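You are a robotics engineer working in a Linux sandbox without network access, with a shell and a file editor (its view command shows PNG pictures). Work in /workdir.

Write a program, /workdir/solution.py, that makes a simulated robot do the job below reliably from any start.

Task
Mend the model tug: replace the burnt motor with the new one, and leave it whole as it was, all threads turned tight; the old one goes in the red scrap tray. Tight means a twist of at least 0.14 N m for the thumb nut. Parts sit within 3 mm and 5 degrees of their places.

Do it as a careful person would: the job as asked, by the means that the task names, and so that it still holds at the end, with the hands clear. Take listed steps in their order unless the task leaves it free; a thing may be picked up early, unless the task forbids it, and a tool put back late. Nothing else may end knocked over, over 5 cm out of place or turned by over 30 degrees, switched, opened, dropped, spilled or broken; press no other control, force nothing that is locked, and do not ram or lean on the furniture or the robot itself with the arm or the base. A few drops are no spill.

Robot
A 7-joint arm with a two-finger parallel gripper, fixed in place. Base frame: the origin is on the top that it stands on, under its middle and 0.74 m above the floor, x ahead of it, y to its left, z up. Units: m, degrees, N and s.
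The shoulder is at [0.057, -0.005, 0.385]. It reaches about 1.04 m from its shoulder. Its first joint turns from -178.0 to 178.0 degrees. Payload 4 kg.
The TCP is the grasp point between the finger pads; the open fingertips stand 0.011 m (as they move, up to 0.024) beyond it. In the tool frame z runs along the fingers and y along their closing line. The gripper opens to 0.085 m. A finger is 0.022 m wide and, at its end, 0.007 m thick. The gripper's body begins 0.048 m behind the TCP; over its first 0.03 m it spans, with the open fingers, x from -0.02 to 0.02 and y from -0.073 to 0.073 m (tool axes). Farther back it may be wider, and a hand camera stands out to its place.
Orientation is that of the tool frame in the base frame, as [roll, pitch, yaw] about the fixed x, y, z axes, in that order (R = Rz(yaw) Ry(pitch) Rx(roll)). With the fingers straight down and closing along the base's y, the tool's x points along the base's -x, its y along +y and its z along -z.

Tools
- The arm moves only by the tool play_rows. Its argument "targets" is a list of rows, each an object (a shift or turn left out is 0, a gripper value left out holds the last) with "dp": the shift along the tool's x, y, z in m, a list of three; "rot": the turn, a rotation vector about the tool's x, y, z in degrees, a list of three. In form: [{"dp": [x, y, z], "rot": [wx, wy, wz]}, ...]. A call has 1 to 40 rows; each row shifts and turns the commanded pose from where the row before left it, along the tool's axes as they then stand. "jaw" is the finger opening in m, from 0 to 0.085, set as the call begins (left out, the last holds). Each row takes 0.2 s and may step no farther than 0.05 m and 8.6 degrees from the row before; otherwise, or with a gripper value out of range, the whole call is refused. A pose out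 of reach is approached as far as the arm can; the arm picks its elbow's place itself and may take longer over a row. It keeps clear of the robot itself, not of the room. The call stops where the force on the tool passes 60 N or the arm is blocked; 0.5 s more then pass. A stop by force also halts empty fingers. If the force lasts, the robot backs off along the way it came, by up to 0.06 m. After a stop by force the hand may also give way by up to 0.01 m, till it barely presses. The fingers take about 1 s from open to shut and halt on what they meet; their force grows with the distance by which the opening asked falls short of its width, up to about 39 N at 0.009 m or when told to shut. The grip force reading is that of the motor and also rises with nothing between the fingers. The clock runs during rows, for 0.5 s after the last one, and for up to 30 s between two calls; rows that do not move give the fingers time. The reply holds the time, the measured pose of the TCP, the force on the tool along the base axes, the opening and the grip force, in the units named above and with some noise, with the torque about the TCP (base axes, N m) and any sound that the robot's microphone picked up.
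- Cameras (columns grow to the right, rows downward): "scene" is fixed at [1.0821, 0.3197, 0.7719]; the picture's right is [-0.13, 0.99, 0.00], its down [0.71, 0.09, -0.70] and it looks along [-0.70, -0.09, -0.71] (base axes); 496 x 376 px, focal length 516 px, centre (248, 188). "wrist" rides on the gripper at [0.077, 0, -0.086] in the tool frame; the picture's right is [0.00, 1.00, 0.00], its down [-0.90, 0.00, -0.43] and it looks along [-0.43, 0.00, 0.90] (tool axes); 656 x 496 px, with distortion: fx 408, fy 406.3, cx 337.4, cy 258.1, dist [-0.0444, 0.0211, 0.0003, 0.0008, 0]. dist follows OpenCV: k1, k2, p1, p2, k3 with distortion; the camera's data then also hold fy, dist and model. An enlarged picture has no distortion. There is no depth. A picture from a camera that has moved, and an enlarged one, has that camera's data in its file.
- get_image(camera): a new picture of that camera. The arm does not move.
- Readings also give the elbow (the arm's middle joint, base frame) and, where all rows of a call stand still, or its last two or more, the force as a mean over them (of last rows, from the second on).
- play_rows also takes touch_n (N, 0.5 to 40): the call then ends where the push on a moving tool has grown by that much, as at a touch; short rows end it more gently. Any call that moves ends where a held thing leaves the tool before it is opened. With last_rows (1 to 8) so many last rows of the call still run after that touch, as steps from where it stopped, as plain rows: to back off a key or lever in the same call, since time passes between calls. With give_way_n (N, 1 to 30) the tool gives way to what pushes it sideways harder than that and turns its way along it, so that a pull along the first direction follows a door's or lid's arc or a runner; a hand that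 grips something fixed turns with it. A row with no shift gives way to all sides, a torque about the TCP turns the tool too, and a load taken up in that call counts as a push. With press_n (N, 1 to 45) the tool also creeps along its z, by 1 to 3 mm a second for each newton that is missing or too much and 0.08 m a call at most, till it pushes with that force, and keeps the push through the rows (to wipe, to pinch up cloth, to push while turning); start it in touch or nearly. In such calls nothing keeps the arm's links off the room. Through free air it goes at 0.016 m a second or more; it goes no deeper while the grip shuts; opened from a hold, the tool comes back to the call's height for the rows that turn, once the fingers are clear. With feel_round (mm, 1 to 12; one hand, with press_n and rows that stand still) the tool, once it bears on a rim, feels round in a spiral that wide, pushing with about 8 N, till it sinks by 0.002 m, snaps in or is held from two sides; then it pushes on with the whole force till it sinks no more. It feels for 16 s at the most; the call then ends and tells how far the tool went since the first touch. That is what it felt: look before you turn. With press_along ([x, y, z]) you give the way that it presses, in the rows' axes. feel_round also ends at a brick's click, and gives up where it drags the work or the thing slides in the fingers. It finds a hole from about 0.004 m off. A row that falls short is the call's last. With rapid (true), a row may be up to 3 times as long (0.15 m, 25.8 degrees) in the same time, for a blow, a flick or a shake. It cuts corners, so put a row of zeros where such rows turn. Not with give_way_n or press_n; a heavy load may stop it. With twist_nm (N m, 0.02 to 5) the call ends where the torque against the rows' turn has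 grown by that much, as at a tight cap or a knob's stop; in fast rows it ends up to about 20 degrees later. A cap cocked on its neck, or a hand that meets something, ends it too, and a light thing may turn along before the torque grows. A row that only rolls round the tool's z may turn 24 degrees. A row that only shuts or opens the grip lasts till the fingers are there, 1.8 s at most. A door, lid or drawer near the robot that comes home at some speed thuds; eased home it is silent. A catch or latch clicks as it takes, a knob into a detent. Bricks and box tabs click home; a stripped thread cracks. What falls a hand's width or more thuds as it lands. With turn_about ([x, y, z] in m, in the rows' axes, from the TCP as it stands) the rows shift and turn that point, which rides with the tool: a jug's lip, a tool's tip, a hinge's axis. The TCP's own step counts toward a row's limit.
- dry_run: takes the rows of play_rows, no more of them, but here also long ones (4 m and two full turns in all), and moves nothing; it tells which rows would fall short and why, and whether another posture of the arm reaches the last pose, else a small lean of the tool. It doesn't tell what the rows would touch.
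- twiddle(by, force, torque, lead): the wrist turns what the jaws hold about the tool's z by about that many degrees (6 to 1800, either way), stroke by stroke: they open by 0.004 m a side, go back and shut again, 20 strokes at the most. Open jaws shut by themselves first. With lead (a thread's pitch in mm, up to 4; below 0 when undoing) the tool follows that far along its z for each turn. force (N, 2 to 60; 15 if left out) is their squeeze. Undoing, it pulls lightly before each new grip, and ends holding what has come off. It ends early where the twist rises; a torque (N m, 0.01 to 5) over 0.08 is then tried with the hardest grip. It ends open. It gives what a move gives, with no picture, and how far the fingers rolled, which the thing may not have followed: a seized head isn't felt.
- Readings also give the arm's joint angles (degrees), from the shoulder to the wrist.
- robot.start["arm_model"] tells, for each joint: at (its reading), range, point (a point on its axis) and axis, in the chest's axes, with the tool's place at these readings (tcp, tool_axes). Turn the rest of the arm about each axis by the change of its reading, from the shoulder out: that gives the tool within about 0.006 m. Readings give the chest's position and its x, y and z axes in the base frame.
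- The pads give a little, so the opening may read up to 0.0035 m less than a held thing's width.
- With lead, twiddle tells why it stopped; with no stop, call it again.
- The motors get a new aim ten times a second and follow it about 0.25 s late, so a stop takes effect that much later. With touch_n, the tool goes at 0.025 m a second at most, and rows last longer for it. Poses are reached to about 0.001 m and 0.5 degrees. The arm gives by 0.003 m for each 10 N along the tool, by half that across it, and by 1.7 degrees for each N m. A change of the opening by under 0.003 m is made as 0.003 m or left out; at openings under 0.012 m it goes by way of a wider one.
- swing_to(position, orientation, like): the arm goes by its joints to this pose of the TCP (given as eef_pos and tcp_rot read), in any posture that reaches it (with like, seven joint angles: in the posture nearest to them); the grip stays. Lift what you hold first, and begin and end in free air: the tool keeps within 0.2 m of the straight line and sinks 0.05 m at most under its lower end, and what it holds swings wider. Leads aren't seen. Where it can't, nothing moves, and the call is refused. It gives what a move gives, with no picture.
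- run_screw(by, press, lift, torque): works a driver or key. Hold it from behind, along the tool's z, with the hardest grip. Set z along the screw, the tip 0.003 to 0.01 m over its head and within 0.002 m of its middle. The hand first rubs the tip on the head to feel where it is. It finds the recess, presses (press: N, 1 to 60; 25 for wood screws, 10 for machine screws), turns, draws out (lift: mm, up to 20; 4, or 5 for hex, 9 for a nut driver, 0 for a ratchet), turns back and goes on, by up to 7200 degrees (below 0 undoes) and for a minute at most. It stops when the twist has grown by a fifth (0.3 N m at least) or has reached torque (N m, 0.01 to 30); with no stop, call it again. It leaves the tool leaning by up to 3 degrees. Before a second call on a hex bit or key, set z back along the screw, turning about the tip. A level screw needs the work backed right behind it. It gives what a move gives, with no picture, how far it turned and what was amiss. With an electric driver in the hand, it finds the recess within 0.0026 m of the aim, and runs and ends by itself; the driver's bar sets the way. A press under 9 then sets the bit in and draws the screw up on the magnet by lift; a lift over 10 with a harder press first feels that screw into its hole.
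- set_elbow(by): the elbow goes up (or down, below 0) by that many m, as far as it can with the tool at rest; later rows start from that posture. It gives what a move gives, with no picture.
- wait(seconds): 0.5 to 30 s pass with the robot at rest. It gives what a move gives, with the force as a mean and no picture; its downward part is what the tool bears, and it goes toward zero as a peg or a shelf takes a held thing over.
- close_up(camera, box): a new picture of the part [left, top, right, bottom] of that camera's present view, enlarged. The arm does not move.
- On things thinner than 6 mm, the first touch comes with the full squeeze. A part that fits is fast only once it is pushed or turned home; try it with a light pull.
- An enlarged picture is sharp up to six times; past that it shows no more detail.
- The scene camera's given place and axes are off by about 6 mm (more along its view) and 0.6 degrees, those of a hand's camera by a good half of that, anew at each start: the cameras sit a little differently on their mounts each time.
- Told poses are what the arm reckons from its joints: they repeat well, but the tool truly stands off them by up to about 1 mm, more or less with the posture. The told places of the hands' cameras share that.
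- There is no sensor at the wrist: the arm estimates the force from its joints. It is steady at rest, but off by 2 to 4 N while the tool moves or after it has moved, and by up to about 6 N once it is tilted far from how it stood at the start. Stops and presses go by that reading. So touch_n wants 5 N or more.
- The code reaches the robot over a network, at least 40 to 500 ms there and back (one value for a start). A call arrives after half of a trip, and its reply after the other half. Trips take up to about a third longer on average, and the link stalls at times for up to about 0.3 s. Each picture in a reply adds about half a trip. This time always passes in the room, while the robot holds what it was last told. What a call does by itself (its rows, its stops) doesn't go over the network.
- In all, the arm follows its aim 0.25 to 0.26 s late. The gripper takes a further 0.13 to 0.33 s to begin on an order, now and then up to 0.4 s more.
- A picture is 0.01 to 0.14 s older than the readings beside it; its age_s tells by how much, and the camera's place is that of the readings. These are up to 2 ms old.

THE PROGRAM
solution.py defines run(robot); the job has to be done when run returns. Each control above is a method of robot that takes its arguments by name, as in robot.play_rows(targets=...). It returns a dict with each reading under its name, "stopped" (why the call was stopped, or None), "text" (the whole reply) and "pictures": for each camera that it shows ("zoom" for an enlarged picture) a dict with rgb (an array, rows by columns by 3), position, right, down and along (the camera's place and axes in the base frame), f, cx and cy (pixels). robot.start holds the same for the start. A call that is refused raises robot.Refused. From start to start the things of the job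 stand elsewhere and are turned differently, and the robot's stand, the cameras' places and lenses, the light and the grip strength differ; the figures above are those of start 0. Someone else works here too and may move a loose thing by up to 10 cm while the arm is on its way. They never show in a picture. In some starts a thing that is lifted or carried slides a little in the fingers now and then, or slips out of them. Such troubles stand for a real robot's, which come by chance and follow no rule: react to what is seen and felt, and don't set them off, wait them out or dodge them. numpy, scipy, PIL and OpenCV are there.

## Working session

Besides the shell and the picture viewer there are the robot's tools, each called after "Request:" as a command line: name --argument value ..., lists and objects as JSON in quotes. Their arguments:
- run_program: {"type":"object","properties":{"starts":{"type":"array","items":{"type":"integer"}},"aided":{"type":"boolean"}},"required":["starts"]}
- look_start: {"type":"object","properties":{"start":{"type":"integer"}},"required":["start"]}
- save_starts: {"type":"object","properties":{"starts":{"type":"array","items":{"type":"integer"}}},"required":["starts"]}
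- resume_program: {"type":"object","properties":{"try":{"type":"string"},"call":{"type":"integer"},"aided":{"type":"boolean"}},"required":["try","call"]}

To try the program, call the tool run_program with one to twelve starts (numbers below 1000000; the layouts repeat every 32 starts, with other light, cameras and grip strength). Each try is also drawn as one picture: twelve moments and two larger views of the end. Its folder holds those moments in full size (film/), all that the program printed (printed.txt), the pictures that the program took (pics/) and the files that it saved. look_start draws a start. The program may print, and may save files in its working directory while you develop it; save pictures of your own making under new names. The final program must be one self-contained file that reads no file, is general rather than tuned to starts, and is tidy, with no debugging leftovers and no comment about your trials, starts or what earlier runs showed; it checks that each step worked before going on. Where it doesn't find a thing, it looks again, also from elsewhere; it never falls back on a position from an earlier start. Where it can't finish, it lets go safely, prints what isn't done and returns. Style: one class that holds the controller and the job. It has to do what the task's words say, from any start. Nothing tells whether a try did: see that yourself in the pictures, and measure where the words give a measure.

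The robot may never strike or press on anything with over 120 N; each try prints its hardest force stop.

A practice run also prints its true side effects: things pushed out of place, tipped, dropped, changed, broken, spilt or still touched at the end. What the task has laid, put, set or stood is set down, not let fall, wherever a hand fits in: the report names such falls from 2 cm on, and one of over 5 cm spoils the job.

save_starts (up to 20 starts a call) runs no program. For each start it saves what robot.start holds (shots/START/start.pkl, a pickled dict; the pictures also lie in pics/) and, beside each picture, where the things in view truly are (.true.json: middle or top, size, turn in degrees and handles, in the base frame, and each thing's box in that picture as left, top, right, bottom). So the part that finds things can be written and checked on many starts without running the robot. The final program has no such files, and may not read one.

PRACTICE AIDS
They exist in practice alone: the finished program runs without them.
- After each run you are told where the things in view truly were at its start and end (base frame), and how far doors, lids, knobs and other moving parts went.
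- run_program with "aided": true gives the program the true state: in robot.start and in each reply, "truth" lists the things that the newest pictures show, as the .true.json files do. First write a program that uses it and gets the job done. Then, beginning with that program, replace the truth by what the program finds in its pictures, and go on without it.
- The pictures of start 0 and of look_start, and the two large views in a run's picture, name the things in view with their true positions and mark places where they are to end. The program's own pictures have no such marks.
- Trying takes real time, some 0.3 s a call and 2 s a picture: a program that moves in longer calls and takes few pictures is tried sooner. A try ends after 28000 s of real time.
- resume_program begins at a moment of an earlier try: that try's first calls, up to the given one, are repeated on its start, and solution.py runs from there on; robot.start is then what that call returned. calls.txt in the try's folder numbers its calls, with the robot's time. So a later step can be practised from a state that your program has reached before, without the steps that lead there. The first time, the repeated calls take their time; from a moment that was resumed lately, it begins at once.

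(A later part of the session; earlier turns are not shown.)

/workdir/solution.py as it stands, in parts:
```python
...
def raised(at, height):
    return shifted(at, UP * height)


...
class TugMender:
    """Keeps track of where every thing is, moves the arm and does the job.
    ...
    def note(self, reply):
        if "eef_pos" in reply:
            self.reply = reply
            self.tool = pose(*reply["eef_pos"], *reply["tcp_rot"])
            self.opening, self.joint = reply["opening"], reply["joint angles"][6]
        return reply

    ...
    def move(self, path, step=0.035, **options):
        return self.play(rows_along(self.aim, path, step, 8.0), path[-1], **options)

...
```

Request:
run_program --starts '[131,138,155,157,146,147]' --aided true

```text
start 131: the program ran to its end; ended at 687 s after 651 calls; force stops 0; side effects: none; picture: runs/030_start131/film.png
truly, at the start (base frame, m): new motor middle [0.164, 0.242, 0.02], turned -78.0 degrees; tug deckhouse middle [0.093, 0.51, 0.102], turned 90.0 degrees; tug wheelhouse middle [0.093, 0.544, 0.143], turned 90.0 degrees; yellow funnel middle [0.093, 0.48, 0.143], turned 90.0 degrees; tug tray top [0.043, 0.745, 0.014], turned 90.0 degrees; tug hull middle [0.093, 0.51, 0.062], turned 90.0 degrees; tug repair board middle [0.123, 0.51, 0.005], turned 90.0 degrees; leaflet middle [-0.211, 0.519, 0.133], turned 87.0 degrees
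truly, at the end (base frame, m): new motor middle [0.06, 0.307, 0.02], turned -1.0 degrees; blue motor clamp middle [0.244, 0.341, 0.014], turned 60.0 degrees; tug deckhouse middle [0.232, 0.511, 0.04], turned 75.0 degrees; tug wheelhouse middle [0.241, 0.543, 0.081], turned 75.0 degrees; yellow funnel middle [0.225, 0.482, 0.081], turned 75.0 degrees; thumb nut middle [0.091, 0.426, 0.079], turned -112.0 degrees; thumb nut middle [0.091, 0.595, 0.079], turned -54.0 degrees; burnt motor middle [0.042, 0.753, 0.024], turned -90.0 degrees; tug tray top [0.043, 0.745, 0.014], turned 90.0 degrees; tug hull middle [0.093, 0.51, 0.062], turned 90.0 degrees; tug repair board middle [0.123, 0.51, 0.005], turned 90.0 degrees; leaflet middle [-0.211, 0.519, 0.133], turned 87.0 degrees
Trying again: the aft nut slipped out of the fingers.
Trying again: the arm did not get there.
Trying again: the burnt motor slipped out of the fingers.
Trying again: the arm did not get there.
Stopped: there is no way to move the new motor. Not done: put the new motor in; put the clamp back; screw the fore nut on; screw the aft nut on; tighten the nuts; put the deckhouse back
t 686.9 pics 64

start 138: the program ran to its end; ended at 1065 s after 702 calls; force stops 0; side effects: none; picture: runs/030_start138/film.png
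truly, at the start (base frame, m): new motor middle [0.332, 0.266, 0.02], turned 28.0 degrees; tug deckhouse middle [0.462, 0.26, 0.102], turned 45.0 degrees; tug wheelhouse middle [0.486, 0.284, 0.143], turned 45.0 degrees; yellow funnel middle [0.44, 0.238, 0.143], turned 45.0 degrees; tug tray top [0.592, 0.461, 0.014], turned 45.0 degrees; tug hull middle [0.462, 0.26, 0.062], turned 45.0 degrees; tug repair board middle [0.483, 0.238, 0.005], turned 45.0 degrees
truly, at the end (base frame, m): tug deckhouse middle [0.462, 0.26, 0.102], turned 45.0 degrees; tug wheelhouse middle [0.486, 0.284, 0.143], turned 45.0 degrees; yellow funnel middle [0.44, 0.239, 0.143], turned 26.0 degrees; burnt motor middle [0.589, 0.458, 0.024], turned 45.0 degrees; tug tray top [0.592, 0.461, 0.014], turned 45.0 degrees; tug hull middle [0.462, 0.259, 0.062], turned 45.0 degrees; tug repair board middle [0.483, 0.238, 0.005], turned 45.0 degrees; red scrap tray middle [0.592, 0.461, 0.021], turned 45.0 degrees; leaflet middle [0.289, 0.523, 0.133], turned 36.0 degrees
Trying again: the deckhouse slipped out of the fingers.
Trying again: the new motor is not where it was.
The tug is mended.
t 1065.5 pics 115

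start 155: the program ran to its end; ended at 1107 s after 711 calls; force stops 0; side effects: none; picture: runs/030_start155/film.png
truly, at the start (base frame, m): new motor middle [0.047, 0.501, 0.02], turned -65.0 degrees; tug deckhouse middle [0.143, 0.51, 0.102], turned 90.0 degrees; tug wheelhouse middle [0.143, 0.544, 0.143], turned 90.0 degrees; yellow funnel middle [0.143, 0.48, 0.143], turned 90.0 degrees; tug tray top [0.093, 0.745, 0.014], turned 90.0 degrees; leaflet middle [-0.154, 0.486, 0.133], turned 98.0 degrees; tug hull middle [0.143, 0.51, 0.062], turned 90.0 degrees; tug repair board middle [0.173, 0.51, 0.005], turned 90.0 degrees; red scrap tray middle [0.093, 0.745, 0.021], turned 90.0 degrees
truly, at the end (base frame, m): blue motor clamp middle [0.142, 0.51, 0.099], turned 90.0 degrees; tug deckhouse middle [0.283, 0.511, 0.04], turned 75.0 degrees; tug wheelhouse middle [0.292, 0.543, 0.081], turned 75.0 degrees; yellow funnel middle [0.275, 0.482, 0.081], turned 75.0 degrees; thumb nut middle [0.143, 0.425, 0.079], turned 60.0 degrees; thumb nut middle [0.033, 0.6, 0.02], turned 0.0 degrees; burnt motor middle [0.093, 0.741, 0.024], turned 90.0 degrees; tug tray top [0.093, 0.745, 0.014], turned 90.0 degrees; tug hull middle [0.143, 0.51, 0.062], turned 90.0 degrees; leaflet middle [-0.154, 0.486, 0.133], turned 98.0 degrees; tug repair board middle [0.173, 0.51, 0.005], turned 90.0 degrees; red scrap tray middle [0.093, 0.745, 0.021], turned 90.0 degrees
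Trying again: the arm did not get there.
Trying again: the fore nut slipped out of the fingers.
Trying again: the fingers met something beside the fore nut.
Trying again: the fingers met something beside the fore nut.
Trying again: the fingers met something beside the fore nut.
Trying again: the fingers met something beside the fore nut.
Trying again: the fingers met something beside the fore nut.
Trying again: the fingers met something beside the fore nut.
Trying again: the fingers met something beside the fore nut.
Trying again: the fingers met something beside the fore nut.
Trying again: the fingers met something beside the fore nut.
Trying again: the fingers met something beside the fore nut.
Trying again: the fingers met something beside the fore nut.
Trying again: the fingers met something beside the fore nut.
Stopped: the fore nut would not go to its place. Not done: screw the fore nut on; screw the aft nut on; tighten the nuts; put the deckhouse back
t 1107.0 pics 113

start 157: the program ran to its end; ended at 1033 s after 573 calls; force stops 0; side effects: none; picture: runs/030_start157/film.png
truly, at the start (base frame, m): new motor middle [0.054, 0.474, 0.02], turned -99.0 degrees; tug deckhouse middle [0.143, 0.51, 0.102], turned 90.0 degrees; tug wheelhouse middle [0.143, 0.544, 0.143], turned 90.0 degrees; yellow funnel middle [0.143, 0.48, 0.143], turned 90.0 degrees; tug tray top [0.093, 0.745, 0.014], turned 90.0 degrees; tug hull middle [0.143, 0.51, 0.062], turned 90.0 degrees; leaflet middle [-0.169, 0.593, 0.133], turned 91.0 degrees; tug repair board middle [0.173, 0.51, 0.005], turned 90.0 degrees
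truly, at the end (base frame, m): tug deckhouse middle [0.143, 0.511, 0.102], turned 90.0 degrees; tug wheelhouse middle [0.143, 0.545, 0.143], turned 90.0 degrees; yellow funnel middle [0.143, 0.481, 0.143], turned 90.0 degrees; burnt motor middle [0.093, 0.741, 0.024], turned 90.0 degrees; tug tray top [0.093, 0.746, 0.014], turned 90.0 degrees; tug hull middle [0.143, 0.511, 0.062], turned 90.0 degrees; tug repair board middle [0.173, 0.511, 0.005], turned 90.0 degrees; red scrap tray middle [0.093, 0.746, 0.021], turned 90.0 degrees; leaflet middle [-0.169, 0.593, 0.133], turned 91.0 degrees
Trying again: the arm did not get there.
The tug is mended.
t 1032.7 pics 95

start 146: the program ran to its end; ended at 940 s after 582 calls; force stops 0; side effects: none; picture: runs/030_start146/film.png
truly, at the start (base frame, m): new motor middle [0.041, 0.302, 0.02], turned -103.0 degrees; tug deckhouse middle [0.093, 0.51, 0.102], turned 90.0 degrees; tug wheelhouse middle [0.093, 0.544, 0.143], turned 90.0 degrees; yellow funnel middle [0.093, 0.48, 0.143], turned 90.0 degrees; tug tray top [0.043, 0.745, 0.014], turned 90.0 degrees; tug hull middle [0.093, 0.51, 0.062], turned 90.0 degrees; tug repair board middle [0.123, 0.51, 0.005], turned 90.0 degrees; leaflet middle [-0.22, 0.536, 0.133], turned 102.0 degrees
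truly, at the end (base frame, m): tug deckhouse middle [0.094, 0.51, 0.102], turned 90.0 degrees; tug wheelhouse middle [0.094, 0.544, 0.143], turned 90.0 degrees; yellow funnel middle [0.094, 0.48, 0.143], turned 90.0 degrees; burnt motor middle [0.043, 0.74, 0.024], turned 90.0 degrees; tug tray top [0.043, 0.745, 0.014], turned 90.0 degrees; tug hull middle [0.094, 0.51, 0.062], turned 90.0 degrees; tug repair board middle [0.123, 0.51, 0.005], turned 90.0 degrees; red scrap tray middle [0.043, 0.745, 0.021], turned 90.0 degrees; leaflet middle [-0.22, 0.536, 0.133], turned 102.0 degrees
Trying again: the arm did not get there.
Trying again: the arm did not get there.
Trying again: the arm did not get there.
Trying again: the arm did not get there.
Trying again: the arm did not get there.
Trying again: the arm did not get there.
Trying again: the arm did not get there.
Trying again: the arm did not get there.
Trying again: the arm did not get there.
The tug is mended.
t 939.6 pics 90

start 147: the program ran to its end; ended at 877 s after 571 calls; force stops 0; side effects: none; picture: runs/030_start147/film.png
truly, at the start (base frame, m): new motor middle [0.051, 0.317, 0.02], turned -31.0 degrees; tug deckhouse middle [0.143, 0.51, 0.102], turned 90.0 degrees; tug wheelhouse middle [0.143, 0.544, 0.143], turned 90.0 degrees; yellow funnel middle [0.143, 0.48, 0.143], turned 90.0 degrees; tug tray top [0.093, 0.745, 0.014], turned 90.0 degrees; leaflet middle [-0.138, 0.48, 0.133], turned 91.0 degrees
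truly, at the end (base frame, m): tug deckhouse middle [0.143, 0.51, 0.102], turned 90.0 degrees; tug wheelhouse middle [0.143, 0.544, 0.143], turned 90.0 degrees; yellow funnel middle [0.143, 0.48, 0.143], turned 90.0 degrees; burnt motor middle [0.092, 0.74, 0.024], turned 90.0 degrees; tug tray top [0.093, 0.745, 0.014], turned 90.0 degrees; tug hull middle [0.143, 0.51, 0.062], turned 90.0 degrees; tug repair board middle [0.173, 0.51, 0.005], turned 90.0 degrees; leaflet middle [-0.138, 0.48, 0.133], turned 91.0 degrees; red scrap tray middle [0.093, 0.745, 0.021], turned 90.0 degrees
The tug is mended.
t 876.8 pics 90
```

```bash
cd /workdir
ls runs | tail -8; grep -h ASTRAY runs/030_start*/detail.txt | cut -c1-330
```

```text
028_start5
029_start2
030_start131
030_start138
030_start146
030_start147
030_start155
030_start157
 437.3 ASTRAY (-82.5 58.3 153.4|-179.8 0.5 7.8) wanted (-179.4 100.0 154.0|-180.0 0.3 15.0) rows 11 [107.0, 47.7, 34.9, 92.5, 147.0, -50.9, -148.4] [115.2, 39.9, 32.6, 109.4, 147.7, -40.7, -145.3] t: 437.3 eef_pos: [0.0346, 0.4271, 0.1534] tcp_rot: [-179.8, 0.5, 98.0] wrist_force: [-0.8, -0.1, -1.6] moment: [-0.01, -0.11, 0.03] 
 619.2 ASTRAY (-180.2 91.5 101.3|-179.6 -0.7 89.2) wanted (-180.6 90.8 123.9|-179.5 -0.6 89.2) rows 2 [105.1, 42.7, 8.0, 128.3, 147.4, -11.4, -67.7] [108.5, 38.4, 12.7, 128.2, 148.7, -16.7, -68.8] t: 619.2 eef_pos: [0.0018, 0.3293, 0.1013] tcp_rot: [-179.6, -0.7, 179.4] wrist_force: [0.6, 0.4, -0.5] moment: [-0.02, 0.01, 0.01] o
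 656.0 ASTRAY (-199.9 10.9 200.1|-179.5 1.7 28.2) wanted (-149.6 15.6 200.0|-175.5 16.1 12.9) rows 5 [94.8, 20.0, 11.5, 129.6, 172.5, -30.9, -137.4] [94.9, 21.4, 11.0, 126.9, 173.9, -33.8, -141.0] t: 656.0 eef_pos: [0.0825, 0.31, 0.2001] tcp_rot: [-179.5, 1.7, 118.4] wrist_force: [-0.3, 0.3, -1.3] moment: [-0.06, -0.07, -0.02] o
 447.8 ASTRAY (232.0 49.8 280.7|179.9 -6.7 0.3) wanted (232.8 50.6 363.6|179.9 -6.6 0.3) rows 9 [82.5, 81.5, -44.8, 30.2, 47.4, 70.9, -14.1] [91.2, 74.3, -42.9, 1.1, 43.1, 98.3, -1.7] t: 447.8 eef_pos: [0.0441, 0.742, 0.2807] tcp_rot: [179.9, -6.7, 90.2] wrist_force: [-0.5, -1.8, 1.2] moment: [0.26, -0.12, -0.03] opening: 0.0404
 449.1 ASTRAY (230.7 49.9 289.1|179.9 -6.9 0.3) wanted (232.0 49.8 360.7|179.9 -6.7 0.3) rows 3 [91.2, 74.3, -42.9, 1.1, 43.1, 98.3, -1.7] [91.1, 73.5, -42.9, 1.4, 42.9, 98.6, -1.8] t: 449.1 eef_pos: [0.044, 0.7407, 0.2891] tcp_rot: [179.9, -6.9, 90.2] wrist_force: [-0.4, -1.9, 0.8] moment: [0.25, 0.01, -0.07] opening: 0.0404 gr
 450.4 ASTRAY (229.2 49.9 300.7|179.9 -7.3 0.3) wanted (230.7 49.9 364.1|179.9 -6.9 0.3) rows 3 [91.1, 73.5, -42.9, 1.4, 42.9, 98.6, -1.8] [90.7, 72.2, -42.8, 2.5, 42.7, 98.6, -2.3] t: 450.4 eef_pos: [0.044, 0.7392, 0.3007] tcp_rot: [179.9, -7.3, 90.2] wrist_force: [-0.4, -1.7, 2.5] moment: [0.23, -0.09, -0.1] opening: 0.0404 gr
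 451.8 ASTRAY (227.8 49.9 309.7|179.9 -7.5 0.3) wanted (229.2 49.9 360.7|179.9 -7.3 0.3) rows 2 [90.7, 72.2, -42.8, 2.5, 42.7, 98.6, -2.3] [91.0, 71.8, -42.6, 1.7, 42.7, 99.5, -1.9] t: 451.8 eef_pos: [0.044, 0.7378, 0.3097] tcp_rot: [179.9, -7.5, 90.2] wrist_force: [-1.1, -1.6, -1.2] moment: [0.36, -0.15, 0.01] opening: 0.0404 g
 452.9 ASTRAY (226.3 50.0 318.4|179.9 -7.8 0.3) wanted (227.8 49.9 364.7|179.9 -7.5 0.3) rows 2 [91.0, 71.8, -42.6, 1.7, 42.7, 99.5, -1.9] [91.1, 71.1, -42.5, 1.4, 42.6, 100.0, -1.8] t: 452.9 eef_pos: [0.0439, 0.7363, 0.3184] tcp_rot: [179.9, -7.8, 90.2] wrist_force: [-1.3, -1.3, 1.9] moment: [0.19, -0.16, -0.07] opening: 0.0404
 454.2 ASTRAY (224.5 49.8 329.6|179.8 -8.2 0.2) wanted (226.3 50.0 363.4|179.9 -7.8 0.3) rows 2 [91.1, 71.1, -42.5, 1.4, 42.6, 100.0, -1.8] [90.8, 69.9, -42.5, 2.6, 42.4, 100.0, -2.4] t: 454.2 eef_pos: [0.0441, 0.7345, 0.3296] tcp_rot: [179.8, -8.2, 90.1] wrist_force: [-0.6, 0.4, 0.1] moment: [0.02, -0.04, -0.23] opening: 0.0404
 455.5 ASTRAY (223.1 49.6 338.2|179.9 -8.5 0.3) wanted (224.5 49.8 364.6|179.8 -8.2 0.2) rows 2 [90.8, 69.9, -42.5, 2.6, 42.4, 100.0, -2.4] [91.1, 69.5, -42.3, 1.5, 42.3, 100.9, -1.9] t: 455.5 eef_pos: [0.0443, 0.7331, 0.3382] tcp_rot: [179.9, -8.5, 90.2] wrist_force: [-0.3, -0.2, 1.1] moment: [0.09, 0.09, -0.25] opening: 0.0404
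 456.6 ASTRAY (221.0 50.1 348.6|179.9 -8.9 0.3) wanted (223.1 49.6 363.2|179.9 -8.5 0.3) rows 1 [91.1, 69.5, -42.3, 1.5, 42.3, 100.9, -1.9] [90.6, 68.1, -42.3, 3.2, 42.0, 100.6, -2.6] t: 456.6 eef_pos: [0.0438, 0.731, 0.3486] tcp_rot: [179.9, -8.9, 90.2] wrist_force: [0.4, -0.3, -0.3] moment: [0.13, -0.01, -0.01] opening: 0.0404
 457.8 ASTRAY (219.3 50.1 355.7|179.9 -9.1 0.3) wanted (221.0 50.1 363.6|179.9 -8.9 0.3) rows 1 [90.6, 68.1, -42.3, 3.2, 42.0, 100.6, -2.6] [90.6, 67.6, -42.2, 3.0, 42.0, 101.1, -2.5] t: 457.8 eef_pos: [0.0438, 0.7293, 0.3557] tcp_rot: [179.9, -9.1, 90.2] wrist_force: [-0.9, -0.6, 1.0] moment: [0.29, -0.11, 0.02] opening: 0.0404
 262.4 ASTRAY (85.5 -0.7 101.4|179.8 1.0 136.8) wanted (86.7 -1.6 93.2|179.9 1.3 136.5) rows 10 [74.6, 56.5, -15.3, 71.4, 16.5, 53.2, 133.9] [74.7, 58.7, -15.1, 71.8, 17.3, 50.7, 133.3] t: 262.4 eef_pos: [0.1431, 0.5957, 0.1014] tcp_rot: [179.8, 1.0, -133.1] wrist_force: [1.0, 0.4, 0.8] moment: [0.05, 0.13, 0.2] opening: 0.0204 
 918.2 ASTRAY (-39.5 -12.3 167.3|-179.8 0.0 -76.7) wanted (-38.6 -12.7 175.0|179.8 0.0 -76.1) rows 1 [86.9, 40.5, 13.5, 98.9, -13.2, 41.9, -53.2] [87.2, 39.8, 13.7, 98.6, -13.0, 43.0, -53.5] t: 918.2 eef_pos: [0.1559, 0.4707, 0.1673] tcp_rot: [-179.8, 0.0, 13.5] wrist_force: [-0.8, 1.1, 0.4] moment: [-0.15, -0.09, -0.18] opening
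```

```bash
cd /workdir && grep -v "^ *[0-9.]* \(track\|lower\|see_nut\)" runs/030_start131/detail.txt | tail -42 | cut -c1-230
```

```text
 656.0 unreachable [(-203.2 28.3 105.2|180.0 0.0 8.8)]
 656.0 unreachable [(-203.2 28.3 145.2|180.0 0.0 -51.2)]
 656.0 unreachable [(-174.1 27.7 100.0|172.9 18.7 -22.4)]
 656.0 unreachable [(-203.2 28.3 145.2|180.0 0.0 -21.2)]
 656.0 unreachable [(-181.5 27.8 143.3|172.3 6.4 -51.6)]
 656.0 unreachable [(-188.4 28.0 103.9|-178.2 9.8 8.9)]
 656.0 unreachable [(-203.2 28.3 105.2|180.0 0.0 -111.2)]
 656.0 unreachable [(-203.2 28.3 105.2|180.0 0.0 38.8)]
 656.0 unreachable [(-203.2 28.3 145.2|180.0 0.0 -81.2)]
 656.0 unreachable [(-181.5 27.8 143.3|176.5 9.4 -21.5)]
 656.0 unreachable [(-203.2 28.3 145.2|180.0 0.0 8.8)]
 656.0 unreachable [(-160.4 27.4 137.6|164.4 12.7 -53.0)]
 656.0 unreachable [(-203.2 28.3 185.2|180.0 0.0 -51.2)]
 656.0 unreachable [(-174.1 27.7 100.0|-176.4 19.7 9.4)]
 656.0 unreachable [(-181.5 27.8 143.3|170.1 1.7 -81.4)]
 656.0 unreachable [(-203.2 28.3 105.2|-180.0 0.0 -141.2)]
 656.0 unreachable [(-160.4 27.4 137.6|172.9 18.7 -22.4)]
 656.0 unreachable [(-203.2 28.3 185.2|180.0 0.0 -21.2)]
 656.0 unreachable [(-181.5 27.8 143.3|-178.2 9.8 8.9)]
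 656.0 unreachable [(-174.5 27.7 182.7|172.3 6.4 -51.6)]
 656.0 unreachable [(-203.2 28.3 145.2|180.0 0.0 -111.2)]
 656.0 unreachable [(-203.2 28.3 105.2|180.0 0.0 68.8)]
 656.0 unreachable [(-160.4 27.4 137.6|160.3 3.4 -81.8)]
 656.0 seek [#62 #63] new motor  [. (-203.2 28.3 19.9|-0.0 0.0 -90.1)] -> [[0.8482 (-203.2 28.3 19.9|-0.0 0.0 -90.2)] [0.7493 (-203.2 28.4 21.8|90.0 -0.0 -90.3)] [0.4342 (-203.2 28.4 19.9|0.0 -0.0 89.7)]]  cpu4
 656.0 seek [#63 #62] new motor  [. (-203.2 28.3 19.9|-0.0 0.0 -90.1)] -> [[0.8483 (-203.2 28.3 19.9|-0.0 0.0 -90.2)] [0.7494 (-203.2 28.4 21.8|90.0 -0.0 -90.3)] [0.4344 (-203.2 28.4 19.9|0.0 -0.0 89.7)]]  cpu4
 656.0 locate new motor -> None  cpu15
 656.0 unreachable [(-203.2 28.3 39.1|180.0 0.0 -90.2) (-0.4 -0.6 104.2|180.0 -0.0 0.2)]
 656.0 unreachable [(-203.2 28.3 39.1|180.0 0.0 -90.2)]
 656.0 unreachable [(-203.3 23.9 42.2|180.0 24.0 -90.2) (4.1 -0.5 107.3|180.0 24.0 0.2)]
 656.0 unreachable [(-203.2 28.3 39.1|-180.0 0.0 89.8) (-0.4 -0.6 104.2|-180.0 0.0 -179.8)]
 656.0 unreachable [(-203.2 28.3 39.1|-180.0 0.0 89.8)]
 656.0 unreachable [(-203.2 32.8 42.2|180.0 -24.0 -90.2) (-4.8 -0.6 107.3|180.0 -24.0 0.2)]
 656.0 unreachable [(-203.2 32.8 42.2|180.0 -24.0 -90.2)]
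 656.0 unreachable [(-203.2 32.8 42.2|-180.0 24.0 89.8) (-4.8 -0.6 107.3|-180.0 24.0 -179.8)]
 656.0 unreachable [(-203.2 32.8 42.2|-180.0 24.0 89.8)]
 656.0 unreachable [(-203.3 23.9 42.2|-180.0 -24.0 89.8) (4.1 -0.5 107.3|-180.0 -24.0 -179.8)]
 656.0 unreachable [(-203.2 33.8 35.9|-180.0 0.0 -0.2) (-182.8 94.8 35.9|180.0 -0.0 30.0)]
 656.0 unreachable [(-203.2 33.8 35.9|-180.0 0.0 -0.2)]
 656.0 plan new motor seat -> None  cpu8
 656.0 plan_drag new motor !! RuntimeError('there is no way to move the new motor')
 656.0 drag new motor !! RuntimeError('there is no way to move the new motor')
 656.0 bring new motor seat !! RuntimeError('there is no way to move the new motor')
```

```bash
cd /workdir && head -c 600 runs/030_start131/calls.txt; echo ...; grep -v "^ *[0-9.]* \(track\|lower\|see_nut\|unreachable\)" runs/030_start131/detail.txt | awk '$1>215 && $1<445' | cut -c1-190
```

```text
1 0.2 s get_image
2 7.4 s play_rows
3 8.4 s play_rows
4 8.5 s get_image
5 16.2 s play_rows
6 17.6 s play_rows
7 17.7 s get_image
8 23.6 s play_rows
9 23.6 s get_image
10 26.7 s play_rows
11 26.8 s get_image
12 42.8 s dry_run
13 43.6 s play_rows
14 45.7 s play_rows
15 45.8 s get_image
16 48.4 s dry_run
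17 51.0 s play_rows
18 52.2 s play_rows
19 52.2 s get_image
20 52.5 s dry_run
21 53.5 s play_rows
22 57.7 s play_rows
23 58.7 s play_rows
24 58.8 s get_image
25 63.1 s dry_run
26 64.4 s play_rows
27 68.3 s play_rows
28 68.7 s get_image
29 73.8 s dry_run
30 76.4 s play_rows
31 77.6 s play_rows
32 ...
 225.5 take_up fore nut -> None  
 226.7 lift [0. 0. 0.] 7 -> False  
 226.7 unscrew fore nut -> None  cpu4
 226.7 plan fore nut aside -> [grip w20 c0 hull (-509.9 8.8 79.0|0.0 0.0 74.8)]  
 234.4 travel (85.8 1.0 126.7|-179.7 0.1 6.9) -> None j7 -20 pred 11 
 241.6 put fore nut hull (-509.9 8.8 79.0|0.0 0.0 74.8) -> None  
 241.6 bring fore nut aside -> None  cpu5
 244.5 travel (-40.0 -13.7 167.3|180.0 0.0 4.4) 0.033 -> None j7 -31 pred 11 
 349.6 take_up aft nut -> None  
 350.9 lift [0. 0. 0.] 7 -> False  
 350.9 unscrew aft nut -> None  cpu4
 350.9 plan aft nut aside -> [grip w20 c0 hull (-509.1 180.8 79.0|0.0 0.0 59.8)]  
 357.1 STOP stopped in row 25: the held thing left the tool; the commanded pose is now the measured one
 360.8 travel (-86.7 0.3 128.1|-179.9 0.0 -1.7) !! InterruptedError('the aft nut slipped out of the fingers')
 360.8 put aft nut hull (-509.1 180.8 79.0|0.0 0.0 59.8) !! InterruptedError('the aft nut slipped out of the fingers')
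 365.5 travel (-67.3 -5.0 280.0|180.0 0.0 -5.1) 0.085 -> None j7 -25 pred 0 
 365.5 seek [#33] aft nut  [. (0.0 0.0 0.0|0.0 0.0 0.0)] -> [[0.6531 (-75.3 -11.4 83.0|95.8 90.0 0.0)] [0.6464 (-72.5 -5.6 83.0|-177.4 90.0 0.0)] [0.6151 (-78.4 -2.3 83.0|-73.3 90.0 0.0)]]  
 371.2 travel (-75.3 -11.4 160.1|180.0 0.0 43.9) 0.085 -> None j7 7 pred 50 
 377.9 travel (-75.3 -11.4 160.1|180.0 0.0 -56.1) 0.085 -> None j7 -73 pred -50 
 377.9 seek [#34 #35] aft nut  [. (-75.3 -11.4 83.0|95.8 90.0 0.0)] -> [[0.6567 (-72.6 -5.8 83.0|-179.1 90.0 0.0)] [0.6197 (-76.7 -5.7 83.0|1.3 90.0 0.0)] [0.5309 (-76.2 -5.8 79.1|-0.0 0.0 -
 377.9 seek [#35 #34] aft nut  [. (-75.3 -11.4 83.0|95.8 90.0 0.0)] -> [[0.6563 (-72.6 -5.8 83.0|-179.1 90.0 0.0)] [0.6193 (-76.7 -5.7 83.0|1.3 90.0 0.0)] [0.4987 (-78.7 -2.6 83.0|-79.3 90.0
 377.9 locate aft nut -> None  cpu5
 377.9 plan aft nut aside -> [grip w21 c10 hull (-509.1 180.8 79.0|0.0 0.0 -45.2)]  
 385.9 travel (-86.6 -5.6 135.7|-180.0 -24.0 -0.9) 0.037 -> None j7 -46 pred 6 
 394.8 take_up aft nut -> None  
 396.8 lift [0. 0. 0.] 14 -> False  
 396.8 pick aft nut grip w21 c10 -> None  
 400.7 SHORT row 1
 403.9 SHORT row 1
 407.0 SHORT row 1
 407.8 travel (-98.6 -12.9 118.5|178.3 65.7 -136.6) -> None j7 -169 pred -86 
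 414.1 put aft nut hull (-509.1 180.8 79.0|0.0 0.0 -45.2) -> None  
 414.1 bring aft nut aside -> None  cpu10
 414.1 plan clamp aside -> [grip w44 c0 None (-180.0 100.0 14.1|0.0 0.0 15.0)]  
 419.1 SHORT row 1
 424.7 travel (2.8 -2.3 153.6|180.0 0.0 -0.6) 0.06 -> None j7 -150 pred 3 
 432.6 take_up clamp -> None  
 434.7 lift [0. 0. 0.] 14 -> False  
 434.7 pick clamp grip w44 c0 -> None  
 437.3 SHORT row 6 (row 6: the arm would meet the robot's body; short by 0.014 m and 1.0 degrees)
 437.3 ASTRAY (-82.5 58.3 153.4|-179.8 0.5 7.8) wanted (-179.4 100.0 154.0|-180.0 0.3 15.0) rows 11 [107.0, 47.7, 34.9, 92.5, 147.0, -50.9, -148.4] [115.2, 39.9, 32.6, 109.4, 147.7, -40.7, -
 437.3 travel (-179.4 100.0 58.7|-180.0 0.3 15.0) !! InterruptedError('the arm did not get there')
 437.3 put clamp None (-180.0 100.0 14.1|0.0 0.0 15.0) !! InterruptedError('the arm did not get there')
 437.3 plan clamp aside -> [grip w44 c0 None (-170.0 -150.0 14.1|0.0 0.0 -30.0)]  
 442.1 travel (-169.6 -150.5 58.7|-180.0 0.3 -30.0) -> None j7 -131 pred -2 
```

```bash
cd /workdir && grep -v "^ *[0-9.]* \(see_nut\|unreachable\|seek\)" runs/030_start155/detail.txt | awk '$1>640 && $1<830' | cut -c1-200 | head -60; echo; grep -v "^ *[0-9.]* \(see_nut\|unreachable\|seek\|ASTRAY\|SHORT\)" runs/030_start146/detail.txt | awk '$1>436 && $1<490' | cut -c1-160 | awk '!s[substr($0,8,40)]++'
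```

```text
 645.5 SHORT row 1
 648.0 SHORT row 1
 649.0 travel (69.8 109.6 67.5|180.0 -64.0 -0.6) 0.037 -> None j7 -11 pred -6 
 649.0 track #68 fore nut (90.4 109.4 21.0|-179.4 90.0 0.0)  -> [0.8059 (90.0 109.6 21.0|-179.9 90.0 0.0)]  
 652.3 lower (69.4 109.6 31.8|180.0 -64.0 -0.1) [10 10] -> 0.03076 [3.0, -0.2, 2.9] 
 653.2 pick fore nut grip w21 c11 !! InterruptedError('the fingers met something beside the fore nut')
 659.1 SHORT row 1
 662.1 travel (90.0 109.6 221.0|180.0 0.0 2.5) 0.085 -> None j7 -3 pred 0 
 669.1 travel (90.4 109.8 98.1|180.0 0.0 52.5) 0.085 -> None j7 39 pred 50 
 677.8 travel (90.4 109.8 98.1|180.0 0.0 -47.5) 0.085 -> None j7 -46 pred -50 
 677.8 locate fore nut -> None  cpu5
 677.8 plan fore nut seat -> [grip w21 c11 hull (-497.0 103.7 116.0|0.0 0.0 59.9)]  
 686.8 SHORT row 1
 689.5 SHORT row 1
 690.5 travel (69.6 109.5 67.5|-180.0 -64.0 0.5) 0.037 -> None j7 -13 pred -4 
 690.5 track #72 fore nut (90.2 109.7 21.0|179.5 90.0 0.0)  -> [0.7874 (90.1 109.9 21.0|-179.9 90.0 0.0)]  
 696.4 lower (69.5 109.9 31.8|180.0 -64.0 -0.1) [10 10] -> 0.03116 [1.9, -1.1, 1.8] 
 697.3 pick fore nut grip w21 c11 !! InterruptedError('the fingers met something beside the fore nut')
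 702.0 SHORT row 1
 705.1 travel (90.1 109.9 221.0|180.0 0.0 2.5) 0.085 -> None j7 -4 pred 0 
 711.6 travel (90.2 109.5 98.1|180.0 0.0 52.5) 0.085 -> None j7 37 pred 50 
 720.3 travel (103.6 110.1 96.9|172.3 6.4 -48.0) 0.085 -> None j7 -49 pred -50 
 720.3 locate fore nut -> None  cpu6
 720.3 plan fore nut seat -> [grip w21 c11 hull (-497.0 103.7 116.0|0.0 0.0 59.9)]  
 729.9 SHORT row 1
 732.8 SHORT row 1
 733.7 travel (69.4 109.6 67.5|-180.0 -64.0 -0.4) 0.037 -> None j7 -13 pred -6 
 733.7 track #76 fore nut (90.1 109.5 21.0|-179.6 90.0 0.0)  -> [0.7912 (90.1 109.6 21.0|179.7 90.0 0.0)]  
 737.8 lower (69.4 109.5 31.8|-180.0 -64.0 0.3) [10 10] -> 0.03016 [1.5, -0.4, -0.2] 
 738.8 pick fore nut grip w21 c11 !! InterruptedError('the fingers met something beside the fore nut')
 743.3 SHORT row 1
 746.4 travel (90.1 109.6 221.0|180.0 0.0 2.5) 0.085 -> None j7 -4 pred 0 
 752.8 travel (90.2 109.7 98.1|180.0 0.0 52.5) 0.085 -> None j7 37 pred 50 
 760.0 travel (90.2 109.7 98.1|180.0 0.0 -47.5) 0.085 -> None j7 -48 pred -50 
 760.0 locate fore nut -> None  cpu5
 760.0 plan fore nut seat -> [grip w21 c11 hull (-497.0 103.7 116.0|0.0 0.0 59.9)]  
 769.2 SHORT row 1
 771.4 SHORT row 1
 772.3 travel (69.6 109.6 67.5|-180.0 -64.0 -0.4) 0.037 -> None j7 -14 pred -6 
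 772.3 track #80 fore nut (90.2 109.5 21.0|-179.6 90.0 0.0)  -> [0.7653 (89.9 109.6 21.0|179.7 90.0 0.0)]  
 778.4 lower (69.3 109.5 31.8|-180.0 -64.0 0.3) [10 10] -> 0.03026 [2.9, -0.2, 2.7] 
 779.3 pick fore nut grip w21 c11 !! InterruptedError('the fingers met something beside the fore nut')
 783.9 SHORT row 1
 787.0 travel (89.9 109.6 221.0|180.0 0.0 2.5) 0.085 -> None j7 -5 pred 0 
 793.2 travel (90.4 109.4 98.1|180.0 0.0 52.5) 0.085 -> None j7 36 pred 50 
 800.5 travel (90.4 109.4 98.1|180.0 0.0 -47.5) 0.085 -> None j7 -47 pred -49 
 800.5 locate fore nut -> None  cpu5
 800.5 plan fore nut seat -> [grip w21 c11 hull (-497.0 103.7 116.0|0.0 0.0 59.9)]  
 809.3 SHORT row 1
 811.7 SHORT row 1
 812.6 travel (69.4 109.5 67.5|-180.0 -64.0 0.7) 0.037 -> None j7 -11 pred -3 
 812.6 track #84 fore nut (90.1 109.7 21.0|179.3 90.0 0.0)  -> [0.7891 (90.0 109.5 21.0|-179.9 90.0 0.0)]  
 818.7 lower (69.4 109.6 31.8|180.0 -64.0 -0.1) [10 10] -> 0.03076 [1.2, -1.9, 1.7] 
 819.6 pick fore nut grip w21 c11 !! InterruptedError('the fingers met something beside the fore nut')
 824.3 SHORT row 1
 827.4 travel (90.0 109.5 221.0|180.0 0.0 2.5) 0.085 -> None j7 -3 pred -0 

 436.5 travel (232.0 51.4 68.3|179.8 -7.9 0.1) -> None j7 -17 pred -1 
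 436.5 lower (232.0 51.4 68.3|179.8 -7.9 0.1) [8 8] -> 0.0004 [-0.1, 1.3, -0.3] 
 436.5 track #41 tray (234.9 50.7 0.0|-0.0 0.0 -0.0)  -> [0.677 (234.4 49.9 0.0|-0.0 0.0 -0.0)]  
 436.5 track_held #41 burnt motor (234.5 50.9 49.3|0.1 -0.1 0.2)  -> [0.654 (234.3 50.9 49.0|0.1 -1.5 0.0)]  
 440.9 lower (232.2 50.7 43.7|179.8 -6.5 0.2) [7 7] 0.004 -> -9.483e-05 [-0.3, -1.6, 2.6] 
 443.9 track #42 tray (234.4 49.9 0.0|-0.0 0.0 -0.0)  -> [0.704 (234.7 49.9 0.0|-0.0 0.0 -0.1)]  
 443.9 track #42 burnt motor (234.4 49.9 23.9|-0.0 0.0 -0.0)  -> [0.5981 (235.5 49.8 23.9|-0.0 0.0 -0.3)]  
 443.9 put burnt motor tray (-510.0 93.2 23.9|0.0 0.0 -89.9) -> None  
 443.9 bring burnt motor tray -> None  cpu2
 443.9 plan new motor seat -> [grip w24 c0 hull (-510.0 93.2 85.0|0.0 0.0 -89.9)]  
 447.8 travel (-213.1 52.9 74.1|180.0 0.0 166.6) 0.04 !! InterruptedError('the arm did not get there')
 447.8 pick new motor grip w24 c0 !! InterruptedError('the arm did not get there')
 469.5 track #43 new motor (-213.1 52.9 19.9|-0.0 -0.0 166.6)  -> [0.7409 (-212.9 53.0 19.9|0.0 -0.0 166.5)]  
 474.8 lower (-212.9 53.0 39.1|-180.0 -0.0 166.5) [10 10] -> 4.617e-05 [-1.3, 0.9, 2.3] 
 476.3 track #44 new motor (-212.9 53.0 19.9|0.0 -0.0 166.5)  -> [0.7825 (-213.2 52.4 19.9|0.0 -0.0 166.6)]  
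 476.3 take_up new motor -> None  
 478.7 lift [0. 0. 0.] 14 -> False  
 478.7 pick new motor grip w24 c0 -> None  
 486.6 travel (-1.0 -1.3 129.3|180.0 0.1 -0.1) -> None j7 -22 pred 4 
 486.6 lower (-1.0 -1.3 129.3|180.0 0.1 -0.1) [8 8] -> 0.0004 [-1.8, 0.3, -0.6] 
 486.6 track #45 hull (-0.5 -0.8 -0.0|-0.0 0.0 0.2)  -> [0.7641 (-0.9 -1.0 -0.0|-0.0 0.0 0.2)]  
 486.6 track_held #45 new motor (0.7 0.3 110.4|-0.2 0.0 0.3)  -> [0.6719 (-1.0 -1.1 109.7|0.2 -1.4 0.0)]  
```

```bash
cd /workdir && ls runs/030_start155/film | head -20; python tools/show.py 2 0.8 030_start155:68,69 2>&1 | tail -2 || true; cat tools/show.py
```

```text
00_0s.png
01_51s.png
02_92s.png
03_127s.png
04_183s.png
05_265s.png
06_372s.png
07_517s.png
08_712s.png
09_834s.png
10_978s.png
11_1107s.png
import sys; sys.path.insert(0,'/workdir/dev')
from geo import *
# show.py ncols scale run:idx run:idx ...
n=int(sys.argv[1]); sc=float(sys.argv[2]); o=[]; C={}
for a in sys.argv[3:]:
    run,idx=a.split(':')
    if run not in C: C[run]=log(run)
    for i in idx.split(','):
        l=C[run][int(i)]; im=np.ascontiguousarray(l['pic']['rgb'][...,::-1]); c=np.zeros((496,656,3),np.uint8); c[:im.shape[0],:im.shape[1]]=im[:496,:656]
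        c=cv2.resize(c,None,fx=sc,fy=sc,interpolation=cv2.INTER_CUBIC if sc>1 else cv2.INTER_AREA)
        cv2.putText(c,f"{run[4:]}:{i} {l['tag']}",(3,14),0,0.5,(255,0,255),1); o.append(c)
while len(o)%n: o.append(np.zeros_like(o[0]))
cv2.imwrite('/workdir/view/a.png',np.vstack([np.hstack(o[i:i+n]) for i in range(0,len(o),n)]))
```

View /workdir/runs/030_start155/film.png

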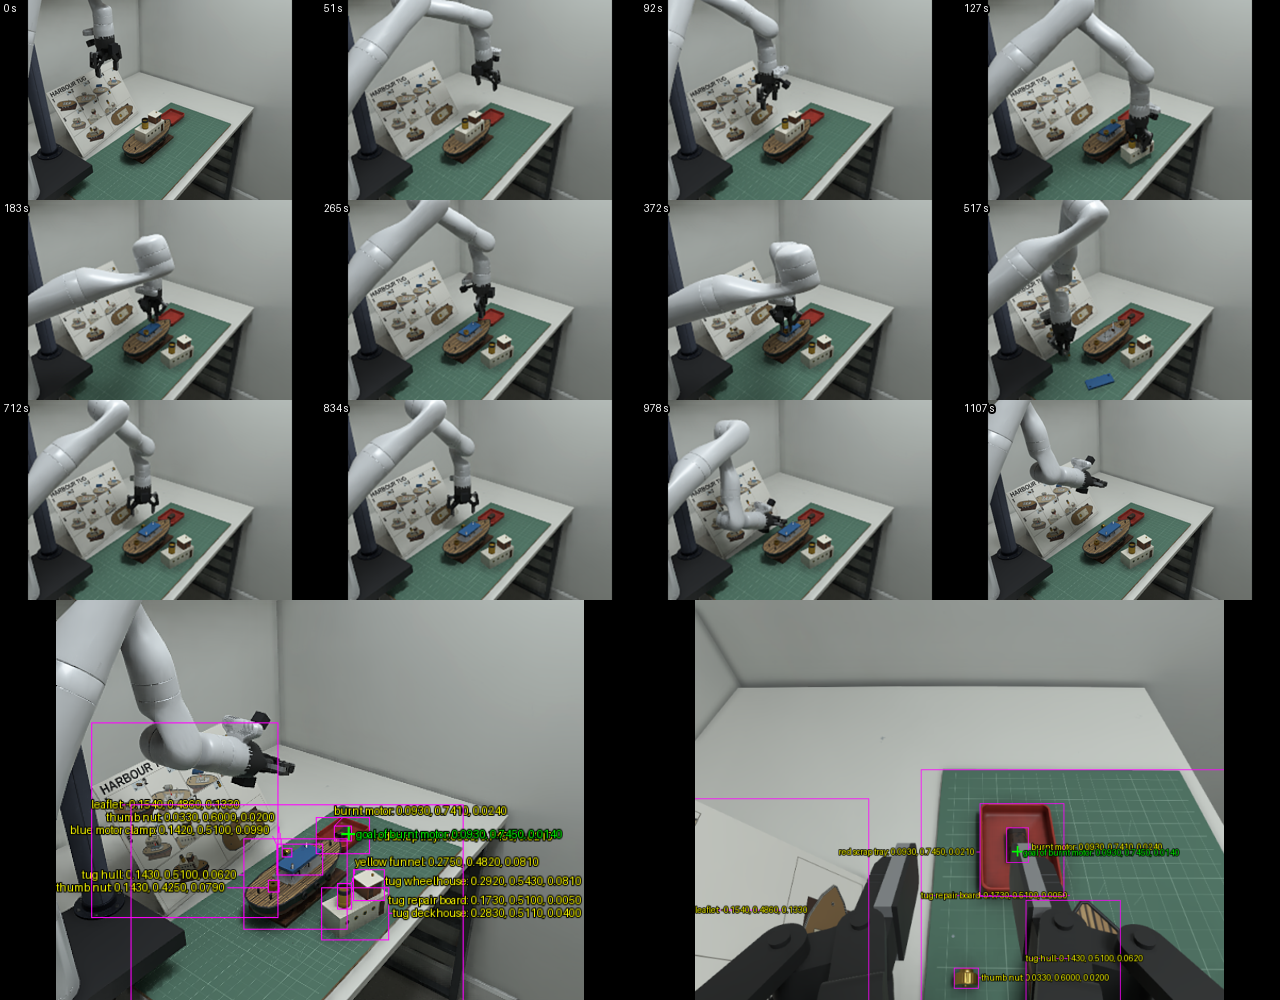

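View /workdir/runs/030_start155/film/10_978s.png

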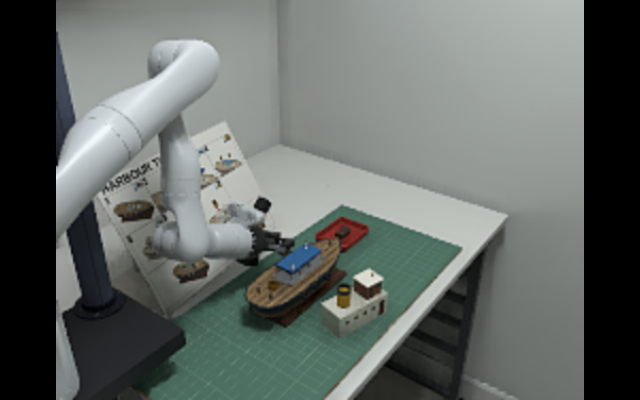

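```bash
cd /workdir && grep -n "" runs/030_start155/calls.txt | awk '$2>640 && $2<660' | cut -d: -f2-; grep -v "^ *[0-9.]* \(see_nut\|unreachable\|seek\)" runs/030_start155/detail.txt | awk '$1>590 && $1<646' | cut -c1-200 | tail -14; grep -c . runs/030_start155/detail.txt; grep "plan fore nut" runs/030_start155/detail.txt | tail -12 | cut -c1-80 | uniq -c -f1
```

```text
371 640.7 s play_rows
372 644.0 s play_rows
373 645.5 s set_elbow
374 647.0 s play_rows
375 648.0 s set_elbow
376 649.0 s play_rows
377 649.2 s get_image
378 650.9 s play_rows
379 652.3 s play_rows
380 653.2 s play_rows
381 653.5 s dry_run
382 656.0 s play_rows
383 658.0 s play_rows
384 659.1 s set_elbow
 616.0 track #64 fore nut (71.5 -5.2 83.0|-174.4 90.0 0.0)  -> [0.6831 (71.6 -5.4 83.0|-175.1 90.0 0.0)]  
 621.8 lower (74.6 -5.6 101.3|180.0 -0.0 -4.9) [10 10] -> 0.0002007 [0.2, 0.2, 0.3] 
 624.4 track #65 fore nut (71.6 -5.4 83.0|-175.1 90.0 0.0)  -> [0.6236 (71.7 -4.7 83.0|-176.2 90.0 0.0)]  
 624.4 take_up fore nut -> None  
 626.9 lift [0. 0. 0.] 14 -> False  
 626.9 pick fore nut grip w21 c5 -> None  
 630.6 travel (92.8 109.4 65.0|-180.0 0.0 -0.9) -> None j7 -26 pred -3 
 630.6 lower (92.8 109.4 65.0|-180.0 0.0 -0.9) [8 8] -> 0.0004 [1.1, -1.3, 0.6] 
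 630.6 track_held #66 fore nut (89.9 110.4 46.4|-90.9 89.9 89.0)  -> [0.7212 (88.6 110.9 45.0|-176.1 88.5 3.7)]  
 634.7 lower (94.6 108.9 41.3|180.0 1.5 -0.8) [7 7] 0.004 -> -0.00134 [1.7, -1.3, 4.8] 
 637.6 track #67 fore nut (90.0 110.0 21.0|-180.0 90.0 0.0)  -> [0.6997 (90.4 109.4 21.0|-179.4 90.0 0.0)]  
 637.6 put fore nut None (90.0 110.0 21.0|-180.0 90.0 0.0) -> None  
 637.6 plan fore nut seat -> [grip w21 c11 hull (-497.0 103.7 116.0|0.0 0.0 59.9)]  
 645.5 SHORT row 1
420
     12  637.6 plan fore nut seat -> [grip w21 c11 hull (-497.0 103.7 116.0|0.0 0.0 59.9
```

```bash
cd /workdir && cat > /tmp/probe.py <<'E'
def run(robot):
    m=TugMender(robot); r=robot.start
    print(r['eef_pos'],r['tcp_rot'],r['joint angles'],r['wrist_force'])
    def show(t):
        r=m.reply; print(t,r['eef_pos'],r['wrist_force'],r['moment'],(r['stopped'] or '')[:150])
    z0=m.aim
    for k in range(2):
        m.move([raised(m.aim,-0.012)],0.005,touch_n=10); show('touch')
    m.move([z0]); show('up')
    for k in range(8):
        m.move([raised(m.aim,-0.004)],0.004); m.note(robot.wait(seconds=0.5)); show('plain')
        if abs(m.reply['wrist_force'][2])>15: break
    robot.get_image(camera='scene'); robot.get_image(camera='wrist')
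E
cat src/[a-f]_*.py /tmp/probe.py > solution.py
```

```text
(no output)
```

Request:
resume_program --try "runs/030_start155" --call 377 --aided true

```text
start 155: the program ran to its end; ended at 661 s after 11 calls; force stops 0; side effects: tug hull is still touched; picture: runs/031_start155/film.png
truly, at the start (base frame, m): new motor middle [0.047, 0.501, 0.02], turned -65.0 degrees; tug deckhouse middle [0.143, 0.51, 0.102], turned 90.0 degrees; tug wheelhouse middle [0.143, 0.544, 0.143], turned 90.0 degrees; yellow funnel middle [0.143, 0.48, 0.143], turned 90.0 degrees; tug tray top [0.093, 0.745, 0.014], turned 90.0 degrees; leaflet middle [-0.154, 0.486, 0.133], turned 98.0 degrees; tug hull middle [0.143, 0.51, 0.062], turned 90.0 degrees; tug repair board middle [0.173, 0.51, 0.005], turned 90.0 degrees; red scrap tray middle [0.093, 0.745, 0.021], turned 90.0 degrees
truly, at the end (base frame, m): blue motor clamp middle [0.142, 0.51, 0.099], turned 90.0 degrees; tug deckhouse middle [0.283, 0.511, 0.04], turned 75.0 degrees; tug wheelhouse middle [0.292, 0.543, 0.081], turned 75.0 degrees; yellow funnel middle [0.275, 0.482, 0.081], turned 75.0 degrees; thumb nut middle [0.143, 0.425, 0.079], turned 60.0 degrees; thumb nut middle [0.033, 0.6, 0.02], turned 0.0 degrees; burnt motor middle [0.093, 0.741, 0.024], turned 90.0 degrees; tug tray top [0.093, 0.745, 0.014], turned 90.0 degrees; tug hull middle [0.143, 0.51, 0.062], turned 90.0 degrees; tug repair board middle [0.173, 0.51, 0.005], turned 90.0 degrees; red scrap tray middle [0.093, 0.745, 0.021], turned 90.0 degrees; leaflet middle [-0.154, 0.486, 0.133], turned 98.0 degrees
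[0.0323, 0.5791, 0.0668] [180.0, -64.1, 89.7] [102.1, 74.4, 8.1, 125.1, -5.7, -82.2, -10.8] [3.1, -2.5, 0.0]
touch [0.0321, 0.5796, 0.0631] [1.7, -1.3, 1.6] [0.51, 0.06, 0.22] stopped in row 3: the force on the tool changed by as much as was asked; the commanded pose now lies on the row's line, as far along as the tool got
touch [0.0326, 0.5801, 0.0626] [3.0, -0.8, 1.8] [0.2, 0.16, 0.1] stopped in row 3: the force on the tool changed by as much as was asked; the commanded pose now lies on the row's line, as far along as the tool got
up [0.0324, 0.5782, 0.0666] [3.2, 0.1, 0.5] [0.24, 0.17, 0.35] 
plain [0.0319, 0.5789, 0.0637] [2.3, -0.3, 3.2] [0.15, -0.2, 0.17] 
plain [0.0319, 0.5793, 0.0631] [0.7, -2.9, 10.8] [-0.1, -0.56, -0.09] 
plain [0.0318, 0.5798, 0.0623] [1.7, -1.9, 16.0] [-0.29, -0.76, 0.05]
```

```bash
cd /workdir
grep -B3 -A3 ASTRAY runs/030_start155/detail.txt | cut -c1-150 ; grep -B2 -A2 ASTRAY runs/030_start157/detail.txt | cut -c1-150; grep ASTRAY runs/030_start15[57]/detail.txt | cut -c330-700;  awk '$2>255 && $2<266' runs/030_start155/calls.txt; awk '$2>912 && $2<921' runs/030_start157/calls.txt
```

```text
 257.0 lower (85.2 -0.5 126.9|179.7 0.1 137.0) [8 8] -> -0.0004 [1.7, -1.2, -0.5] 
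 257.0 track #23 hull (0.0 0.2 -0.0|-0.0 0.0 0.2)  -> [0.6193 (-0.5 -0.1 -0.0|-0.0 0.0 0.0)]  
 257.0 track_held #23 fore nut (85.0 1.3 103.6|-0.0 0.4 -59.5)  -> [0.8326 (83.8 1.4 104.5|-0.2 1.2 -59.5)]  
 262.4 ASTRAY (85.5 -0.7 101.4|179.8 1.0 136.8) wanted (86.7 -1.6 93.2|179.9 1.3 136.5) rows 10 [74.6, 56.5, -15.3, 71.4, 16.5, 53.2, 133.9] [74.7, 58
 262.4 lower (85.8 -0.9 101.0|179.8 0.9 136.8) [7 7] 0.004 !! InterruptedError('the arm did not get there')
 262.4 put fore nut hull (-510.1 57.8 79.0|0.0 0.0 -150.1) !! InterruptedError('the arm did not get there')
 262.4 plan fore nut aside -> [grip w20 c0 hull (-510.1 57.8 79.0|0.0 0.0 179.9)]  
 915.0 track #83 hull (1.0 -0.2 -0.0|-0.0 0.0 0.0)  -> [0.763 (0.8 0.0 -0.0|-0.0 0.0 0.1)]  
 915.0 see_nut aft nut -> 0.0001313  
 918.2 ASTRAY (-39.5 -12.3 167.3|-179.8 0.0 -76.7) wanted (-38.6 -12.7 175.0|179.8 0.0 -76.1) rows 1 [86.9, 40.5, 13.5, 98.9, -13.2, 41.9, -53.2] [87.
 918.2 tighten aft nut !! InterruptedError('the arm did not get there')
 919.2 travel (-39.6 -13.0 167.3|-180.0 0.0 -76.7) 0.033 -> None j7 -54 pred -65 
5, 0.13, 0.2] opening: 0.0204 grip_force: 44.6 joint angles: [74.7, 58.7, -15.1, 71.8, 17.3, 50.7, 133.3] elbow: [0.1601, 0.3441, 0.6051] chest position: [-0.0, 0.0001, 0.3849] chest axe
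 [-0.15, -0.09, -0.18] opening: 0.0335 grip_force: 0.1 joint angles: [87.2, 39.8, 13.7, 98.6, -13.0, 43.0, -53.5] elbow: [0.0792, 0.2701, 0.7069] chest position: [-0.0, 0.0, 0.3848] chest axe
115 256.1 s play_rows
116 257.0 s play_rows
117 257.2 s get_image
118 258.6 s play_rows
119 261.4 s play_rows
120 262.4 s swing_to
121 262.6 s dry_run
122 263.7 s play_rows
123 265.2 s play_rows
486 913.0 s play_rows
487 914.0 s play_rows
488 915.0 s play_rows
489 915.4 s get_image
490 917.1 s play_rows
491 918.2 s swing_to
492 919.2 s play_rows
493 919.5 s get_image
```

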